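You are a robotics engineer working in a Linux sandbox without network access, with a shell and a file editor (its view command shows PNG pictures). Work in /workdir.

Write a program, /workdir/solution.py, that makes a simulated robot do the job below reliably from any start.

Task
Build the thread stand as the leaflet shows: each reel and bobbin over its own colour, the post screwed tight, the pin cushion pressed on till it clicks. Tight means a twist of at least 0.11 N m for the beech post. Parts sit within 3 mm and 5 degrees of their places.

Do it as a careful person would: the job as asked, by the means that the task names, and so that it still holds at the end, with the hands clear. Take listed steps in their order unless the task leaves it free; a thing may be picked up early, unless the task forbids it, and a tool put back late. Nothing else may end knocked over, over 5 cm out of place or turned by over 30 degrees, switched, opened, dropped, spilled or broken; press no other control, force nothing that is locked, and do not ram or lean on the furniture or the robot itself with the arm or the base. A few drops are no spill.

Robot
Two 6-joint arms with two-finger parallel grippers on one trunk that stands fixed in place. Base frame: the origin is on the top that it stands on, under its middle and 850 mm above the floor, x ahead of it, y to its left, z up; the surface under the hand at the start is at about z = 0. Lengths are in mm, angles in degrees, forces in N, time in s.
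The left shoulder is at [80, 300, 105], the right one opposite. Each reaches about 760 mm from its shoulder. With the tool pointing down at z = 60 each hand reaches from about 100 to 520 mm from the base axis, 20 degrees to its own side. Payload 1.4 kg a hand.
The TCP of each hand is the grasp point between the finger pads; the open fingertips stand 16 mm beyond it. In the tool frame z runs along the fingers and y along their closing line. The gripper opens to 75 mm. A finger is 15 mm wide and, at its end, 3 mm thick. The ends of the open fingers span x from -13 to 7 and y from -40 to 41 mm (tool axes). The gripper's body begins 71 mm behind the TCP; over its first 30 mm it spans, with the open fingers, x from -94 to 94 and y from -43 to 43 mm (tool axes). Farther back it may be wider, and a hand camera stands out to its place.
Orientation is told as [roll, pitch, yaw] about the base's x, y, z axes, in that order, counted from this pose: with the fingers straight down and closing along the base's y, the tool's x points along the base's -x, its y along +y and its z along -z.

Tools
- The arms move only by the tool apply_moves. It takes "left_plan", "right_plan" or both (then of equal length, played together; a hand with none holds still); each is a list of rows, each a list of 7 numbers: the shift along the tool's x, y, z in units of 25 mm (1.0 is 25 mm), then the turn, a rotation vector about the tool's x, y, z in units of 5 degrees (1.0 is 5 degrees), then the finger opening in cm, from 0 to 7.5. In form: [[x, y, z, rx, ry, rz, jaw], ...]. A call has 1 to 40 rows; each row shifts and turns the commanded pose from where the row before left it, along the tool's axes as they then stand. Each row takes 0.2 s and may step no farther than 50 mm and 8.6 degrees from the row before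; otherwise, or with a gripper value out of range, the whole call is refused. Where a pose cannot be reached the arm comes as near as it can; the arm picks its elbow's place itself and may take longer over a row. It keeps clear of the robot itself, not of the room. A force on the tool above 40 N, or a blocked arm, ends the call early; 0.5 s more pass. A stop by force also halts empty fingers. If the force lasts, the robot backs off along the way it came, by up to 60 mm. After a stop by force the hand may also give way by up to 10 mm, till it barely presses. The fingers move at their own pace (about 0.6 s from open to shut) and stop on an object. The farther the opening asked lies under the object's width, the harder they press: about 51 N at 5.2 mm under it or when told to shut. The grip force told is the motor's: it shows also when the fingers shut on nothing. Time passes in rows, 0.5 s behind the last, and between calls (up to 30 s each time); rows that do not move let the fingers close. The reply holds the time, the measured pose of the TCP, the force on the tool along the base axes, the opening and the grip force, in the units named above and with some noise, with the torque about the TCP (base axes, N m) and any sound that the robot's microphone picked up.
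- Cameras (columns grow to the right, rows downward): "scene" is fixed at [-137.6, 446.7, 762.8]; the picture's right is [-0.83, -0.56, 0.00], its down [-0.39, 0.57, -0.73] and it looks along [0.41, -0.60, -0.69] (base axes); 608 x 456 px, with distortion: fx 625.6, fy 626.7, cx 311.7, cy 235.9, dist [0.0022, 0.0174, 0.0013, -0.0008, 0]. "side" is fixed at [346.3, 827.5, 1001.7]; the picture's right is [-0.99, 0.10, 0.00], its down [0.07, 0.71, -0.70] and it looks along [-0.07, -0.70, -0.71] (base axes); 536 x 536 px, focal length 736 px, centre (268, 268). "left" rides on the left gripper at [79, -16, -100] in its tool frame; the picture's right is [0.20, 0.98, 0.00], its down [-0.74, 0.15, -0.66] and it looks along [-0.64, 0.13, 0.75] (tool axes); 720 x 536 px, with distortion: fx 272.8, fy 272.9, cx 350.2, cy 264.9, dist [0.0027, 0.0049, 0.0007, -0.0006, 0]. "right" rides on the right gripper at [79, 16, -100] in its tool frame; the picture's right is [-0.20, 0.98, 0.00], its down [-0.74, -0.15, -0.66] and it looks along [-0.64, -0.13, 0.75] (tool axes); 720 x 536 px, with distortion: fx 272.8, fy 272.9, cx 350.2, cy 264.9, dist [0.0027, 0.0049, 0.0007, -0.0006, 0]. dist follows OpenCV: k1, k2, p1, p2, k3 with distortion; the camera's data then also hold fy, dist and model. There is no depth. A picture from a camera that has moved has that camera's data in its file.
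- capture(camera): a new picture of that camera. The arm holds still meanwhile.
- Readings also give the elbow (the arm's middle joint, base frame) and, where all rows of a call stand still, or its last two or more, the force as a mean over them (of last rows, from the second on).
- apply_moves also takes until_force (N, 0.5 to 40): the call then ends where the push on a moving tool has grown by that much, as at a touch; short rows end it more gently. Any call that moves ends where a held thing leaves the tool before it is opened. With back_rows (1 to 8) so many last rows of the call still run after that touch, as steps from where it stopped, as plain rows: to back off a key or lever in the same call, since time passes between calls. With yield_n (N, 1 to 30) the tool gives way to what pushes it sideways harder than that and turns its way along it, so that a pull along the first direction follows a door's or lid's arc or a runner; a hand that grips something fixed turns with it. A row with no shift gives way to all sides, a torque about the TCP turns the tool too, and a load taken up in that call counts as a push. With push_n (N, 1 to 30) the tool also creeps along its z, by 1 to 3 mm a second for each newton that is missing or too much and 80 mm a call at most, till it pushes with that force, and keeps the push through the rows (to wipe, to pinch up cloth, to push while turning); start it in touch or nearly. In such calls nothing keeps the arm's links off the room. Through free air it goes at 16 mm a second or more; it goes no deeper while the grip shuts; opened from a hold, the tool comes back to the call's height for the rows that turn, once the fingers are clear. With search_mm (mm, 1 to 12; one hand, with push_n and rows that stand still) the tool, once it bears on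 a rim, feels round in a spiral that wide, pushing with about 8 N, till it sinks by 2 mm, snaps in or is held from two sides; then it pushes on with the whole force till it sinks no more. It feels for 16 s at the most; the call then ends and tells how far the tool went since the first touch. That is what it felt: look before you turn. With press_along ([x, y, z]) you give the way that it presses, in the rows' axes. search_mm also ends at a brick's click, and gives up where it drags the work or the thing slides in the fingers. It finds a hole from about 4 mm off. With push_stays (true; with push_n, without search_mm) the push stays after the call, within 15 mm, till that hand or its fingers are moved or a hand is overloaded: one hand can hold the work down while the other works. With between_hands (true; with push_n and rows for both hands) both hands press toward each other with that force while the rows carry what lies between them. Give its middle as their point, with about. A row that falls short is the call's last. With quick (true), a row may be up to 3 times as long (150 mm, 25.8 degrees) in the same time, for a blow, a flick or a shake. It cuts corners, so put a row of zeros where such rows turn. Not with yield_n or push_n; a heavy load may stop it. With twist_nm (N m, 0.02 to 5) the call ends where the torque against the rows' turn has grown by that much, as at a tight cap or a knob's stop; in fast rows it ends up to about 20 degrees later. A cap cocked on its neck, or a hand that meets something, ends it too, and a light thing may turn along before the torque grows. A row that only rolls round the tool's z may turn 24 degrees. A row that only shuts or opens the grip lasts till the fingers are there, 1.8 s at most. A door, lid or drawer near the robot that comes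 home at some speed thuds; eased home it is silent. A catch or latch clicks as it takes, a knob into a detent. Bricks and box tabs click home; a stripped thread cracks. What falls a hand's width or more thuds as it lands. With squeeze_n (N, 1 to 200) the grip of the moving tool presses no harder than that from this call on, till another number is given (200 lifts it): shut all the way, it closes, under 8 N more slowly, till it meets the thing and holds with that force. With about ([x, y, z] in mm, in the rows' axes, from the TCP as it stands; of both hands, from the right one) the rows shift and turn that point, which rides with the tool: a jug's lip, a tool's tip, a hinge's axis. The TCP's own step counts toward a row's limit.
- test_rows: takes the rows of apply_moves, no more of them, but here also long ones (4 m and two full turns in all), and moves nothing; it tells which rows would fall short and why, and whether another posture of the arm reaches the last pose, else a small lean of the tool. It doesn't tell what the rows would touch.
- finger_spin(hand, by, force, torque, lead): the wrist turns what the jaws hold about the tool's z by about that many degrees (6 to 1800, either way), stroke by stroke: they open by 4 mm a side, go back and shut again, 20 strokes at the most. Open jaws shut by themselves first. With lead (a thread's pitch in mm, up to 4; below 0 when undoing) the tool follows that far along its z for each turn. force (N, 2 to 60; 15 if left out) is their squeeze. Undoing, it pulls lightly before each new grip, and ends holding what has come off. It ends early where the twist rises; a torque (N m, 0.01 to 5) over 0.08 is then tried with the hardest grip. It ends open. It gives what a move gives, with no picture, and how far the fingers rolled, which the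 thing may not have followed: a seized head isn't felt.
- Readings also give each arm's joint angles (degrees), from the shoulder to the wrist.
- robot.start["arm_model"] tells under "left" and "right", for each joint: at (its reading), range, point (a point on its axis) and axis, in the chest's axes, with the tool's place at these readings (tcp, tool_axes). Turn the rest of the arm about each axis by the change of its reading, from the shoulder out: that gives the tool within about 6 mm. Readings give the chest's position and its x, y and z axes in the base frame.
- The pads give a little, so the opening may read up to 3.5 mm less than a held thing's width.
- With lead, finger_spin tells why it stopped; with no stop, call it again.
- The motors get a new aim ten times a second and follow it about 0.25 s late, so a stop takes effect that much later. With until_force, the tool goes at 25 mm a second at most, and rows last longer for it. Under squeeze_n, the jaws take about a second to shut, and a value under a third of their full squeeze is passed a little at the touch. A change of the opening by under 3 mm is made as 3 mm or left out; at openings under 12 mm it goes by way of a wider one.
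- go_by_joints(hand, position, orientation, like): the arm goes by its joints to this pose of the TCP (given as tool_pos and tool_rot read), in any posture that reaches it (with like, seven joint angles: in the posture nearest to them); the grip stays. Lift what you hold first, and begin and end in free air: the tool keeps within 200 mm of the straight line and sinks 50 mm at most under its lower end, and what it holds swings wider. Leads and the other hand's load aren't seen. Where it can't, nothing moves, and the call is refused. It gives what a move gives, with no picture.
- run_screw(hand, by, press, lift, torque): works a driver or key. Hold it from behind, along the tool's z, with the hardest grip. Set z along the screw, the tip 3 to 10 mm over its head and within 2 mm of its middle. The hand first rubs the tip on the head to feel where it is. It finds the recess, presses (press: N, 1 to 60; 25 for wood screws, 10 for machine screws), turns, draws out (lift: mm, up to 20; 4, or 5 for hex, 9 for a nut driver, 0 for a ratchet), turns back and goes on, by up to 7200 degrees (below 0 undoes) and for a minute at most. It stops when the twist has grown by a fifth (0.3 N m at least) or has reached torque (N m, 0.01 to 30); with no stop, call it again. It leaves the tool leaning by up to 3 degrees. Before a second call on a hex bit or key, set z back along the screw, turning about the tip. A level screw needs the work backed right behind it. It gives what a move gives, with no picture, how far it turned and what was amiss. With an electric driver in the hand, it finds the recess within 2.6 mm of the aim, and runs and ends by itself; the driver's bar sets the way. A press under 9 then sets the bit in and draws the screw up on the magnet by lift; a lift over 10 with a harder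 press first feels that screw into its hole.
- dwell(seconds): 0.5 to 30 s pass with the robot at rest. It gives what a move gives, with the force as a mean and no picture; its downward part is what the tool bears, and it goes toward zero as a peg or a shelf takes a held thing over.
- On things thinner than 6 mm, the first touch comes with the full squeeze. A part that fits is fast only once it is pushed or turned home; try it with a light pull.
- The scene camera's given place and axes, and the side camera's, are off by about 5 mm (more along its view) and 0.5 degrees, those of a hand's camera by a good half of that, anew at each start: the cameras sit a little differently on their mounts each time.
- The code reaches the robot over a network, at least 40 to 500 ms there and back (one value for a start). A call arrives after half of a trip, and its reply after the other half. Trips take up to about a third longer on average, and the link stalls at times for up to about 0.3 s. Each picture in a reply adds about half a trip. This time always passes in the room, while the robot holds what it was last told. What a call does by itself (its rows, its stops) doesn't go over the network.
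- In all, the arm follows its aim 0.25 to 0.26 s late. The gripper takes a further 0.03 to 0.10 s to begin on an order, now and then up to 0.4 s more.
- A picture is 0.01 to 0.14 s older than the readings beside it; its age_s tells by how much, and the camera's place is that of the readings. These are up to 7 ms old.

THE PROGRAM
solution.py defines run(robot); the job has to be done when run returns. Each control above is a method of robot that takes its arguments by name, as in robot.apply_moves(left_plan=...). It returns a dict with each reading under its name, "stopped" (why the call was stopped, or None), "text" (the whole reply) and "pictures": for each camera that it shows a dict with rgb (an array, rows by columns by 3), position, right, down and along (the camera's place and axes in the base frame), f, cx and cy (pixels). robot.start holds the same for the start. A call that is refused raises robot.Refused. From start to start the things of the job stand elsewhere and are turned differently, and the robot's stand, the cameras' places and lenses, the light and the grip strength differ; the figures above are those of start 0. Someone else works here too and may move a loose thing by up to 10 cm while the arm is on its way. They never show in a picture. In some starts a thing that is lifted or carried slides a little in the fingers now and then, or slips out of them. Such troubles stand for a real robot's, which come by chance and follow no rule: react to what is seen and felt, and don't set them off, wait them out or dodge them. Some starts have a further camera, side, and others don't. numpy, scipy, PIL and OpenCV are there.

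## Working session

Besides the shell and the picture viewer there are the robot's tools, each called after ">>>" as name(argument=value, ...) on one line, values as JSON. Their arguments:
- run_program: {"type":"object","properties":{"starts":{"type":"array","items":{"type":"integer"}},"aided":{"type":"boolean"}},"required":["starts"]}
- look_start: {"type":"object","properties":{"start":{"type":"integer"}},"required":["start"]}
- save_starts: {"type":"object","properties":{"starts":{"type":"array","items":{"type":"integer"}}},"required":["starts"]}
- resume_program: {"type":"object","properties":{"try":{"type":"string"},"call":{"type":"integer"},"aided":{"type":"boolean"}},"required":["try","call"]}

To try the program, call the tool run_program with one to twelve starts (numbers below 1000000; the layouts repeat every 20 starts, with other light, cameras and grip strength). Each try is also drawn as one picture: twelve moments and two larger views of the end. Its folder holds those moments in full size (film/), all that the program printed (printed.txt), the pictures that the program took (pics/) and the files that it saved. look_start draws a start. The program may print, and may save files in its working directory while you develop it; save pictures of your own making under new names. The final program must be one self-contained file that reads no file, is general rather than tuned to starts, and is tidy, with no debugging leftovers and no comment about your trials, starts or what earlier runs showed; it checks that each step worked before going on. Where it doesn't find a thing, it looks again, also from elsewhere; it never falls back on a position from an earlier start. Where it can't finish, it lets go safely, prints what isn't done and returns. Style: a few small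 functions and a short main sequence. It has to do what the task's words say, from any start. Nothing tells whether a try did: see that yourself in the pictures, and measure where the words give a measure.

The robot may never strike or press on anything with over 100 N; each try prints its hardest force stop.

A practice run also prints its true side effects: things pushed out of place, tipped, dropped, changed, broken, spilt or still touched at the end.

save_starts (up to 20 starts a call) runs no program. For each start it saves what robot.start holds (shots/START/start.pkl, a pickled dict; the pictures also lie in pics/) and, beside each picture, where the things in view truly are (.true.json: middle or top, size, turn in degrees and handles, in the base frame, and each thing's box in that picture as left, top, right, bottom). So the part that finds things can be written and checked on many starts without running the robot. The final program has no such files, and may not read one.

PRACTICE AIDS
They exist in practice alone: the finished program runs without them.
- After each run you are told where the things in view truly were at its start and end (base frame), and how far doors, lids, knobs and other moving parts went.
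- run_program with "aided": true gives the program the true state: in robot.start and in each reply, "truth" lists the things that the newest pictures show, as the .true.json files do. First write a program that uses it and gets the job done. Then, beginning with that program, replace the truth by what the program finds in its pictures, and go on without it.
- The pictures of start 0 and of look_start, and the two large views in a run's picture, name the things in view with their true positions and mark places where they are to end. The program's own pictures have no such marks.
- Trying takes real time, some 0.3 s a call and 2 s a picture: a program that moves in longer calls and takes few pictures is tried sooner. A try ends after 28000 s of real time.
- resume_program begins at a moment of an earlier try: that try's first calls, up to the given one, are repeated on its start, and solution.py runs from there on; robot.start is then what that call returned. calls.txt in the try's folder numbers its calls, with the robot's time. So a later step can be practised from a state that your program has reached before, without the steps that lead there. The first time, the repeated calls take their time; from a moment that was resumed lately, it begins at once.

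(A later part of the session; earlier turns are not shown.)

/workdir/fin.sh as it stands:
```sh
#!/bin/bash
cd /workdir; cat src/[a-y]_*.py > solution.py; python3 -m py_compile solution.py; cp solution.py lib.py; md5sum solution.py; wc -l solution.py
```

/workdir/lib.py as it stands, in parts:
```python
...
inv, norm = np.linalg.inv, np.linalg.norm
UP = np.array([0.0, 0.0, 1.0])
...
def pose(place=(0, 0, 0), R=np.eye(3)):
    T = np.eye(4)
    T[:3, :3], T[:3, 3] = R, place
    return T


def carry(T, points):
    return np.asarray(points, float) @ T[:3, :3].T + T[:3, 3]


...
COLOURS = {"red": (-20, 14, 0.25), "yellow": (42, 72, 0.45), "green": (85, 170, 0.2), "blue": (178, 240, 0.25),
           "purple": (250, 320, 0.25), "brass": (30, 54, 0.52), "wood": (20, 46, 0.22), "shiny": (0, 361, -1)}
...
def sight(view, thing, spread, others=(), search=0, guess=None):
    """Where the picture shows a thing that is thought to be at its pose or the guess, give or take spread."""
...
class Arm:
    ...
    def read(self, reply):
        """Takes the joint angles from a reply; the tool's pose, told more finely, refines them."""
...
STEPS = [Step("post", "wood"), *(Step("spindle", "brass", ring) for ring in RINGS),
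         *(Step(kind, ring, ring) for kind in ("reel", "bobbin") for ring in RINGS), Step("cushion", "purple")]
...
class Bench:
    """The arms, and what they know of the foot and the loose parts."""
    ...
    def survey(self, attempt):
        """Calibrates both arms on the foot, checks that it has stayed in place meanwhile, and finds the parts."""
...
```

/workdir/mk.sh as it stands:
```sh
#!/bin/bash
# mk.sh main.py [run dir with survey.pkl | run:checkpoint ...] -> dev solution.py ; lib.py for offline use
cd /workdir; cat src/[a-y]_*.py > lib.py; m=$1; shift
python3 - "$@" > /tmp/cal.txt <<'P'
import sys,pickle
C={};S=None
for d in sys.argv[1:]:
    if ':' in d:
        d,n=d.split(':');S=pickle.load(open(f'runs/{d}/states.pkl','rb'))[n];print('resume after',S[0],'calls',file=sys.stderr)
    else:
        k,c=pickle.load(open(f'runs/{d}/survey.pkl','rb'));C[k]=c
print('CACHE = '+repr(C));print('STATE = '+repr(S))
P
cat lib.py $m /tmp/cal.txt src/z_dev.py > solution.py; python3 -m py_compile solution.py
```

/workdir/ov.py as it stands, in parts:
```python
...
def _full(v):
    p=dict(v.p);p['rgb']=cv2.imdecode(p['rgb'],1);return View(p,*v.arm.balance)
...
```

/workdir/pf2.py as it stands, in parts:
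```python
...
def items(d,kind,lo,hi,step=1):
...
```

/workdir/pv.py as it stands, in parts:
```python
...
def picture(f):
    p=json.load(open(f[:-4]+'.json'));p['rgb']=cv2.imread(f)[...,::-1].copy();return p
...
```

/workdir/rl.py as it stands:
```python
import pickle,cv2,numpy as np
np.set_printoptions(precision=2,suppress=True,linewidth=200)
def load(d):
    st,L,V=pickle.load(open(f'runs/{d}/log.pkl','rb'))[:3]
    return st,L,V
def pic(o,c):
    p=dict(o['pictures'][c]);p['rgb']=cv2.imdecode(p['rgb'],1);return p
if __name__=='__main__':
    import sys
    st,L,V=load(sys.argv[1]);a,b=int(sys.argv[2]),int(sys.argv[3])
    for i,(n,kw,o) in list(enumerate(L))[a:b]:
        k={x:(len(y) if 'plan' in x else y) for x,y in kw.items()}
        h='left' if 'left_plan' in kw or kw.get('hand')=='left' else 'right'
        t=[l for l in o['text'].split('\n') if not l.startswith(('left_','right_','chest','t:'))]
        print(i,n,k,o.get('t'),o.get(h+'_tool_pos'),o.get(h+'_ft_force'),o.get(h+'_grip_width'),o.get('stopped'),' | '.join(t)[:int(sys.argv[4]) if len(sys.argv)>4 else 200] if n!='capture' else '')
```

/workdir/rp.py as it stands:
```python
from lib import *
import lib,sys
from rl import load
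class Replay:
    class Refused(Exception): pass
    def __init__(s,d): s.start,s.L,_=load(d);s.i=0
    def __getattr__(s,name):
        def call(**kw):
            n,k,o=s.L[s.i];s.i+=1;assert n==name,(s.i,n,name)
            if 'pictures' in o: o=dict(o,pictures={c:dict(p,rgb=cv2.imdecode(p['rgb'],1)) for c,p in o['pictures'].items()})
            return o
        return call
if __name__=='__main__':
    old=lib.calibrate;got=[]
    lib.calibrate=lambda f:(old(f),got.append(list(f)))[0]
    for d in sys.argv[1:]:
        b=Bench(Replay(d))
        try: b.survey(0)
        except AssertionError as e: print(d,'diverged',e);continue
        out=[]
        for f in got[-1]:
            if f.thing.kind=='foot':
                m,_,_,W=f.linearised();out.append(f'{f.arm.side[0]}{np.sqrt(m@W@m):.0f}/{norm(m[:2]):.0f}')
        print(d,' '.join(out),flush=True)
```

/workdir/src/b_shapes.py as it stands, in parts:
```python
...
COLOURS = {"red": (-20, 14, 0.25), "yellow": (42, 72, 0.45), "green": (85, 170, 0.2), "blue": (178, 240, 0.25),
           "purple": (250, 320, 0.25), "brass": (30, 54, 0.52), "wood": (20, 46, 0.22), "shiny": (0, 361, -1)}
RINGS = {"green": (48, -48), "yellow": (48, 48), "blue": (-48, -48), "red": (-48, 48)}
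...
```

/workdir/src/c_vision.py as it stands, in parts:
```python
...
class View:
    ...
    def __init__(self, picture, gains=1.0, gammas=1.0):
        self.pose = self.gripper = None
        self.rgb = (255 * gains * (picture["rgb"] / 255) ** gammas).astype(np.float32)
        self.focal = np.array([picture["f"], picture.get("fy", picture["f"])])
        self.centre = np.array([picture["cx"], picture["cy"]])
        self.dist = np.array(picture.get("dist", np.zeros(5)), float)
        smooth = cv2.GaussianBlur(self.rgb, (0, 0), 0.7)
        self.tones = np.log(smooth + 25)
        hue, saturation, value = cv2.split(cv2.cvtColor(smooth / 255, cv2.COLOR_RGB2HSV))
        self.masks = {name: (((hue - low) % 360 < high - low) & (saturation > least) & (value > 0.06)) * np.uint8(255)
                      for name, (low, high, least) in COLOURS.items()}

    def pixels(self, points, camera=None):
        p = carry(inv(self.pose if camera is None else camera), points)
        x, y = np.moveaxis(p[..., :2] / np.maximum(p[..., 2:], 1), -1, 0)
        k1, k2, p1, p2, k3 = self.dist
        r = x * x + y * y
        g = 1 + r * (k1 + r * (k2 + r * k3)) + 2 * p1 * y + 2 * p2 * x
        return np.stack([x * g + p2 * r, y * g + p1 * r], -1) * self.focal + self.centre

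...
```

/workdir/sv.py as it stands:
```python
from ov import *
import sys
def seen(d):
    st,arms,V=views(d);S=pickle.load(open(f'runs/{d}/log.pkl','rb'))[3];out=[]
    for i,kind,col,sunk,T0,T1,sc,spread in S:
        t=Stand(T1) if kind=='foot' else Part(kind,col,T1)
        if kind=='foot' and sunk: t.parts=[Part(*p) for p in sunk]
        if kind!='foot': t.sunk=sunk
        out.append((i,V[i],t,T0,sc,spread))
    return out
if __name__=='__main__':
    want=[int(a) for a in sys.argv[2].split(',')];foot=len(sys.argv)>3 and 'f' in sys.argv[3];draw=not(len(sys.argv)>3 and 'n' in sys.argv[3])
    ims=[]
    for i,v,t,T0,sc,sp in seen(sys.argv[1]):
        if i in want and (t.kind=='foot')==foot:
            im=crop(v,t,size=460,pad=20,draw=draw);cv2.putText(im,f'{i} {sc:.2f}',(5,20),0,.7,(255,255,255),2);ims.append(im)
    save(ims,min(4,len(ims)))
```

```bash
cd /workdir && cat > t26.py <<'E'
# the logged sightings of spindles and posts under other masks
from sv import *
import lib,ov
def masks(v,raw,colours,slack):
    smooth=cv2.GaussianBlur(v.rgb,(0,0),0.7);h,s,val=cv2.split(cv2.cvtColor(smooth/255,cv2.COLOR_RGB2HSV))
    extra=slack*(cv2.GaussianBlur(raw[...,0],(0,0),0.7)>245)
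    return {n:(((h-lo)%360<hi-lo+extra)&(s>le)&(val>0.06))*np.uint8(255) for n,(lo,hi,le) in colours.items()}
VAR=[(COLOURS,0),(dict(COLOURS,brass=(24,54,.52)),0),(dict(COLOURS,brass=(24,54,.52)),16),(dict(COLOURS,brass=(18,54,.55)),16)]
rows=[]
for d in sys.argv[2:]:
    done=set();S=seen(d);R=[]
    for i,v,t,T0,sc,sp in S:
        if t.kind not in('spindle','post') or i in done: continue
        done.add(i);raw=cv2.imdecode(v.p['rgb'],1);full=ov._full(v);out=[]
        foot=[x for x in S if x[0]==i and x[2].kind=='foot'];others=[foot[0][2]] if foot else []
        for col,sl in VAR:
            full.masks=masks(full,raw,col,sl);t.pose=T0;out.append(sight(v,t,sp,others,6 if sp[0]<5 else 15))
        if any(o.pose is None for o in out): continue
        err=np.full((len(VAR),3),np.nan)
        if foot and v.truth:
            f=[x for x in v.truth if 'foot' in x['name']];c=[x for x in v.truth if t.kind in x['name'] and 'tray' not in x['name']]
            if f and c:
                for k,o in enumerate(out):
                    est=carry(o.pose,UP*t.height/2)-foot[0][2].pose[:3,3];rel=[np.array(x['centre'])-[*f[0]['centre'][:2],27.6] for x in c]
                    err[k]=est-min(rel,key=lambda r:norm(r-est))
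        R.append((t.kind,[o.score for o in out],[norm(o.pose[:3,3]-out[0].pose[:3,3]) for o in out],err))
    rows+=R
    for k in('spindle','post'):
        r=[x for x in R if x[0]==k]
        if r: print(d,k,len(r),'mean',np.mean([x[1] for x in r],0),'min',np.min([x[1] for x in r],0),'maxdiff',np.max([x[2] for x in r],0),'rms',np.sqrt(np.nanmean([(x[3]**2).sum(1) for x in r],0)),flush=True)
pickle.dump(rows,open(sys.argv[1],'wb'))
E
(timeout 560 python3 t26.py /tmp/a.pkl 041_start2029 041_start183 041_start204 041_start2004 041_start2019 041_start1012 031_start15 > /tmp/a.txt 2>&1 &); timeout 560 python3 t26.py /tmp/b.pkl 041_start288 041_start2058 031_start18 031_start40 031_start102 030_start52 030_start26 2>&1 | grep -v Warn; sleep 5; cat /tmp/a.txt
```

```text
041_start288 spindle 58 mean [0.76 0.76 0.76 0.74] min [0.43 0.43 0.43 0.31] maxdiff [0.   0.06 0.06 0.47] rms [2.4  2.4  2.4  2.41]
041_start288 post 14 mean [0.82 0.82 0.82 0.82] min [0.7 0.7 0.7 0.7] maxdiff [0. 0. 0. 0.] rms [0.89 0.89 0.89 0.89]
041_start2058 spindle 38 mean [0.82 0.83 0.83 0.81] min [0.51 0.59 0.59 0.52] maxdiff [0.   0.32 0.32 0.56] rms [2.57 2.57 2.57 2.57]
041_start2058 post 14 mean [0.82 0.82 0.82 0.82] min [0.74 0.74 0.74 0.74] maxdiff [0. 0. 0. 0.] rms [0.67 0.67 0.67 0.67]
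031_start18 spindle 35 mean [0.87 0.87 0.87 0.86] min [0.48 0.48 0.48 0.42] maxdiff [0.   0.07 0.07 1.01] rms [3.4  3.4  3.4  3.42]
031_start18 post 14 mean [0.85 0.85 0.85 0.85] min [0.73 0.73 0.73 0.73] maxdiff [0. 0. 0. 0.] rms [0.99 0.99 0.99 0.99]
031_start40 spindle 37 mean [0.85 0.85 0.85 0.83] min [0.51 0.51 0.51 0.43] maxdiff [0.   0.25 0.25 0.38] rms [1.62 1.64 1.64 1.67]
031_start40 post 15 mean [0.81 0.81 0.81 0.81] min [0.7 0.7 0.7 0.7] maxdiff [0. 0. 0. 0.] rms [0.95 0.95 0.95 0.95]
031_start102 spindle 33 mean [0.82 0.83 0.83 0.82] min [0.48 0.51 0.51 0.42] maxdiff [0.   0.3  0.3  1.05] rms [4.76 4.75 4.75 4.75]
031_start102 post 14 mean [0.84 0.84 0.84 0.84] min [0.75 0.75 0.75 0.75] maxdiff [0. 0. 0. 0.] rms [0.8 0.8 0.8 0.8]
030_start52 spindle 30 mean [0.82 0.83 0.83 0.82] min [0.5  0.5  0.5  0.42] maxdiff [0.   0.13 0.13 0.27] rms [2.22 2.22 2.22 2.22]
030_start52 post 14 mean [0.83 0.83 0.83 0.83] min [0.7 0.7 0.7 0.7] maxdiff [0. 0. 0. 0.] rms [0.99 0.99 0.99 0.99]
030_start26 spindle 34 mean [0.76 0.77 0.77 0.75] min [0.41 0.41 0.41 0.36] maxdiff [0.   0.19 0.19 0.49] rms [1.33 1.34 1.34 1.36]
030_start26 post 14 mean [0.81 0.81 0.81 0.81] min [0.62 0.62 0.62 0.62] maxdiff [0. 0. 0. 0.] rms [1.04 1.04 1.04 1.04]
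041_start2029 spindle 47 mean [0.73 0.81 0.81 0.8 ] min [0.12 0.44 0.44 0.49] maxdiff [0.   0.53 0.69 0.84] rms [1.9  1.87 1.88 1.9 ]
041_start2029 post 14 mean [0.66 0.66 0.73 0.73] min [0.46 0.46 0.57 0.57] maxdiff [0.   0.   1.35 1.35] rms [0.93 0.93 0.93 0.93]
041_start183 post 13 mean [0.61 0.61 0.71 0.71] min [0.14 0.14 0.47 0.47] maxdiff [0.   0.   1.58 1.58] rms [1.23 1.23 0.95 0.95]
041_start204 spindle 64 mean [0.84 0.84 0.84 0.82] min [0.47 0.47 0.47 0.45] maxdiff [0.   0.09 0.09 0.19] rms [3.57 3.58 3.58 3.58]
041_start204 post 14 mean [0.73 0.73 0.73 0.73] min [0.52 0.52 0.52 0.52] maxdiff [0. 0. 0. 0.] rms [0.77 0.77 0.77 0.77]
041_start2004 spindle 40 mean [0.84 0.85 0.85 0.85] min [0.56 0.56 0.56 0.53] maxdiff [0.   0.25 0.25 0.68] rms [3.11 3.12 3.12 3.12]
041_start2004 post 15 mean [0.77 0.77 0.77 0.77] min [0.61 0.61 0.61 0.61] maxdiff [0. 0. 0. 0.] rms [1.06 1.06 1.06 1.06]
041_start2019 spindle 38 mean [0.83 0.84 0.84 0.81] min [0.53 0.53 0.53 0.48] maxdiff [0.   0.19 0.19 0.36] rms [2.09 2.09 2.09 2.15]
041_start2019 post 15 mean [0.79 0.79 0.79 0.79] min [0.61 0.61 0.61 0.61] maxdiff [0. 0. 0. 0.] rms [0.86 0.86 0.86 0.86]
041_start1012 spindle 38 mean [0.81 0.81 0.81 0.8 ] min [0.49 0.49 0.49 0.48] maxdiff [0.   0.1  0.1  0.37] rms [3.09 3.09 3.09 3.09]
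041_start1012 post 13 mean [0.78 0.78 0.78 0.78] min [0.65 0.65 0.65 0.65] maxdiff [0.   0.   0.02 0.02] rms [1.31 1.31 1.32 1.32]
031_start15 spindle 32 mean [0.82 0.83 0.83 0.81] min [0.46 0.46 0.46 0.42] maxdiff [0.   0.07 0.07 0.32] rms [1.56 1.56 1.56 1.58]
031_start15 post 14 mean [0.84 0.84 0.84 0.84] min [0.73 0.73 0.7  0.7 ] maxdiff [0.   0.   0.03 0.03] rms [1.02 1.02 1.02 1.02]
```

```bash
cd /workdir && python3 - <<'P'
c=open('src/c_vision.py').read()
old=c[c.index('        self.masks = {name'):c.index('    def pixels(self')]
new='''        drift = 16 * (cv2.GaussianBlur(picture["rgb"], (0, 0), 0.7)[..., 0] > 245)    # clipped red shifts the hue
        self.masks = {name: np.uint8(255) * (((hue - low) % 360 < high - low + drift) & (saturation > least)
                                             & (value > 0.06)) for name, (low, high, least) in COLOURS.items()}

'''
c=c.replace(old,new)
open('src/c_vision.py','w').write(c)
b=open('src/b_shapes.py').read()
b=b.replace('"brass": (30, 54','"brass": (24, 54')
open('src/b_shapes.py','w').write(b)
P
./mk.sh x0.py; sed -n 9,28p src/c_vision.py; cat > t27.py <<'E'
# survey replays: found parts against the truth
from rp import *
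import time
for d in sys.argv[1:]:
    R=Replay(d);b=Bench(R);t0=time.time()
    try: b.survey(0)
    except (AssertionError,Failed) as e: print(d,'diverged',e);continue
    T=R.L[R.i-1][2].get('truth') or R.start['truth'];T=R.start['truth']+T;f=[t for t in T if 'foot' in t['name']][-1];off=b.stand.pose[:2,3]-f['centre'][:2]
    E=[min(norm(p.pose[:2,3]-off-t['centre'][:2]) for t in T if p.kind in t['name'] and (p.colour in t['name'] or p.kind=='post')) for p in b.parts]
    print(d,len(b.parts),'worst',round(max(E),1),b.parts[int(np.argmax(E))].name,'missing',set(s.colour+' '+s.kind for s in STEPS)-set(p.name for p in b.parts),round(time.time()-t0),flush=True)
E
(timeout 560 python3 t27.py 041_start183 041_start2029 041_start204 041_start1012 041_start2004 > /tmp/a.txt 2>&1 &); timeout 560 python3 t27.py 041_start2019 041_start2058 031_start15 031_start18 031_start102 031_start40; sleep 3; cat /tmp/a.txt
```

```text
class View:
    """One picture, with the pose of its camera and the gripper that stands in it."""

    def __init__(self, picture, gains=1.0, gammas=1.0):
        self.pose = self.gripper = None
        self.rgb = (255 * gains * (picture["rgb"] / 255) ** gammas).astype(np.float32)
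        self.focal = np.array([picture["f"], picture.get("fy", picture["f"])])
        self.centre = np.array([picture["cx"], picture["cy"]])
        self.dist = np.array(picture.get("dist", np.zeros(5)), float)
        smooth = cv2.GaussianBlur(self.rgb, (0, 0), 0.7)
        self.tones = np.log(smooth + 25)
        hue, saturation, value = cv2.split(cv2.cvtColor(smooth / 255, cv2.COLOR_RGB2HSV))
        drift = 16 * (cv2.GaussianBlur(picture["rgb"], (0, 0), 0.7)[..., 0] > 245)    # clipped red shifts the hue
        self.masks = {name: np.uint8(255) * (((hue - low) % 360 < high - low + drift) & (saturation > least)
                                             & (value > 0.06)) for name, (low, high, least) in COLOURS.items()}

    def pixels(self, points, camera=None):
        p = carry(inv(self.pose if camera is None else camera), points)
041_start2019 14 worst 4.9 green reel missing set() 49
041_start2058 14 worst 9.4 brass spindle missing set() 48
031_start15 14 worst 5.2 yellow reel missing set() 55
031_start18 14 worst 9.5 yellow reel missing set() 54
031_start102 14 worst 19.7 brass spindle missing set() 50
031_start40 14 worst 3.9 green reel missing set() 50
041_start183 14 worst 7.7 green reel missing set() 55
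041_start2029 14 worst 4.2 green reel missing set() 53
041_start204 14 worst 6.2 blue bobbin missing set() 52
041_start1012 14 worst 8.1 blue bobbin missing set() 56
041_start2004 14 worst 6.1 blue bobbin missing set() 50
```

```bash
cd /workdir && grep "==" runs/031_start102/dev.txt | cut -c1-120; python3 - <<'P'
from rp import *
R=Replay('031_start102');b=Bench(R);b.survey(0)
print(b.stand.pose[:3,3].round(),[(p.name,p.pose[:2,3].round().tolist()) for p in b.parts])
print([(t['name'][:12],t['centre'][:2]) for t in R.start['truth']])
P
```

```text
62 == wood post left (17, 0, 0) [258. 223.   4.]
139 == brass spindle over the green ring right (28, 0, 12) [343. 115.   8.]
173 == brass spindle over the yellow ring left (12, 0, 0) [340. 160.   8.]
220 == brass spindle over the blue ring left (17, 0, 12) [337. 205.   8.]
284 == brass spindle over the red ring left (12, 0, -36) [334. 250.   8.]
316 == green reel over the green ring right (22, 60, 24) [ 353. -232.    4.]
345 == yellow reel over the yellow ring right (17, -36, -24) [ 360. -333.    4.]
381 == blue reel over the blue ring right (22, 0, 0) [ 349. -182.    4.]
410 == red reel over the red ring right (22, 0, -12) [ 357. -282.    4.]
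437 == green bobbin over the green ring right (12, 0, 0) [ 288. -287.    4.]
471 == yellow bobbin over the yellow ring right (12, 0, 0) [ 281. -186.    4.]
511 == blue bobbin over the blue ring right (12, 0, 0) [ 290. -338.    4.]
549 == red bobbin over the red ring right (12, 0, 0) [ 284. -237.    4.]
594 == purple cushion right (17, -12, 0) [264. 138.   4.]
[312. -49.  28.] [('wood post', [258.0, 223.0]), ('brass spindle', [340.0, 160.0]), ('brass spindle', [337.0, 205.0]), ('brass spindle', [343.0, 115.0]), ('brass spindle', [334.0, 250.0]), ('green reel', [353.0, -232.0]), ('yellow reel', [360.0, -333.0]), ('blue reel', [349.0, -182.0]), ('red reel', [357.0, -282.0]), ('green bobbin', [288.0, -287.0]), ('yellow bobbin', [281.0, -186.0]), ('blue bobbin', [290.0, -338.0]), ('red bobbin', [284.0, -237.0]), ('purple cushion', [264.0, 138.0])]
[('stone stand ', [304.0, -64.0]), ('brass spindl', [345.0, 232.0]), ('red cotton r', [335.0, -300.0]), ('red machine ', [265.0, -250.0]), ('brass spindl', [345.0, 187.0]), ('blue cotton ', [335.0, -198.0]), ('blue machine', [265.0, -352.0]), ('brass spindl', [345.0, 143.0]), ('yellow cotto', [335.0, -352.0]), ('yellow machi', [265.0, -199.0]), ('brass spindl', [345.0, 97.0]), ('green cotton', [335.0, -249.0]), ('green machin', [265.0, -301.0]), ('beech post', [268.0, 210.0]), ('purple pin c', [268.0, 125.0]), ('reel tray', [300.0, -275.0])]
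```

>>> run_program(starts=[183,2095], aided=true)

```text
start 183: the program ran to its end; ended at 1021 s after 618 calls; force stops 0; side effects: none; picture: runs/042_start183/film.png
truly, at the start (base frame, mm): stone stand foot middle [299.0, -69.0, 21.0], turned -93.0 degrees; brass spindle middle [345.0, 232.0, 53.0], turned -90.0 degrees; red cotton reel middle [335.0, -300.0, 25.0], turned -90.0 degrees; red machine bobbin middle [265.0, -250.0, 10.0], turned -90.0 degrees; brass spindle middle [345.0, 187.0, 53.0], turned -90.0 degrees; blue cotton reel middle [335.0, -198.0, 25.0], turned -90.0 degrees; blue machine bobbin middle [265.0, -352.0, 10.0], turned -90.0 degrees; brass spindle middle [345.0, 143.0, 53.0], turned -90.0 degrees; yellow cotton reel middle [335.0, -352.0, 25.0], turned -90.0 degrees; yellow machine bobbin middle [265.0, -199.0, 10.0], turned -90.0 degrees; brass spindle middle [345.0, 97.0, 53.0], turned -90.0 degrees; green cotton reel middle [335.0, -249.0, 25.0], turned -90.0 degrees; green machine bobbin middle [265.0, -301.0, 10.0], turned -90.0 degrees; beech post middle [268.0, 210.0, 58.0], turned -90.0 degrees; purple pin cushion middle [268.0, 125.0, 22.0], turned -90.0 degrees; reel tray middle [300.0, -275.0, 6.0], turned -90.0 degrees
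truly, at the end (base frame, mm): stone stand foot middle [299.0, -69.0, 21.0], turned -93.0 degrees; brass spindle middle [253.0, -19.0, 54.0], turned -142.0 degrees; red cotton reel middle [253.0, -18.0, 57.0], turned -61.0 degrees; red machine bobbin middle [253.0, -19.0, 84.0], turned -55.0 degrees; brass spindle middle [249.0, -115.0, 54.0], turned -137.0 degrees; blue cotton reel middle [248.0, -115.0, 57.0], turned -62.0 degrees; blue machine bobbin middle [249.0, -115.0, 84.0], turned -24.0 degrees; brass spindle middle [349.0, -23.0, 54.0], turned -111.0 degrees; yellow cotton reel middle [349.0, -24.0, 57.0], turned 39.0 degrees; yellow machine bobbin middle [349.0, -23.0, 84.0], turned -70.0 degrees; brass spindle middle [345.0, -119.0, 54.0], turned -102.0 degrees; green cotton reel middle [344.0, -119.0, 57.0], turned -102.0 degrees; green machine bobbin middle [345.0, -119.0, 84.0], turned -57.0 degrees; beech post middle [299.0, -69.0, 83.0], turned -124.0 degrees; purple pin cushion middle [299.0, -69.0, 143.0], turned -123.0 degrees; reel tray middle [300.0, -275.0, 6.0], turned -90.0 degrees
The thread stand is built.
VERDICT 16 off: [] calls 618 heard [(607, 'snap')]

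start 2095: the program ran to its end; ended at 1081 s after 683 calls; force stops 0; side effects: none; picture: runs/042_start2095/film.png
truly, at the start (base frame, mm): stone stand foot middle [294.0, -60.0, 21.0], turned -87.0 degrees; brass spindle middle [345.0, 232.0, 53.0], turned -90.0 degrees; red cotton reel middle [335.0, -300.0, 25.0], turned -90.0 degrees; red machine bobbin middle [265.0, -250.0, 10.0], turned -90.0 degrees; brass spindle middle [345.0, 187.0, 53.0], turned -90.0 degrees; blue cotton reel middle [335.0, -198.0, 25.0], turned -90.0 degrees; blue machine bobbin middle [265.0, -352.0, 10.0], turned -90.0 degrees; brass spindle middle [345.0, 143.0, 53.0], turned -90.0 degrees; yellow cotton reel middle [335.0, -352.0, 25.0], turned -90.0 degrees; yellow machine bobbin middle [265.0, -199.0, 10.0], turned -90.0 degrees; brass spindle middle [345.0, 97.0, 53.0], turned -90.0 degrees; green cotton reel middle [335.0, -249.0, 25.0], turned -90.0 degrees; green machine bobbin middle [265.0, -301.0, 10.0], turned -90.0 degrees; beech post middle [268.0, 210.0, 58.0], turned -90.0 degrees; purple pin cushion middle [268.0, 125.0, 22.0], turned -90.0 degrees; reel tray middle [300.0, -275.0, 6.0], turned -90.0 degrees
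truly, at the end (base frame, mm): stone stand foot middle [294.0, -60.0, 21.0], turned -87.0 degrees; brass spindle middle [244.0, -15.0, 54.0], turned -142.0 degrees; red cotton reel middle [243.0, -15.0, 57.0], turned -44.0 degrees; red machine bobbin middle [244.0, -15.0, 84.0], turned -52.0 degrees; brass spindle middle [248.0, -111.0, 54.0], turned -130.0 degrees; blue cotton reel middle [248.0, -112.0, 57.0], turned -65.0 degrees; blue machine bobbin middle [248.0, -111.0, 84.0], turned -27.0 degrees; brass spindle middle [340.0, -10.0, 54.0], turned -108.0 degrees; yellow cotton reel middle [339.0, -10.0, 57.0], turned -33.0 degrees; yellow machine bobbin middle [339.0, -10.0, 84.0], turned -68.0 degrees; brass spindle middle [344.0, -106.0, 54.0], turned -103.0 degrees; green cotton reel middle [344.0, -106.0, 57.0], turned -100.0 degrees; green machine bobbin middle [344.0, -106.0, 84.0], turned -55.0 degrees; beech post middle [294.0, -60.0, 83.0], turned -124.0 degrees; purple pin cushion middle [294.0, -60.0, 143.0], turned -108.0 degrees; reel tray middle [300.0, -275.0, 6.0], turned -90.0 degrees
The thread stand is built.
VERDICT 16 off: [] calls 683 heard [(672, 'snap')]
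```

```bash
cd /workdir && ./fin.sh && awk 'length>120' solution.py | wc -l && grep -n -i -e "truth" -e "pickle" -e "open(" solution.py; cp solution.py /workdir/final_candidate_1.txt
```

```text
4d588f73e9f42921ccbff7965c4e5a67  solution.py
1406 solution.py
0
```

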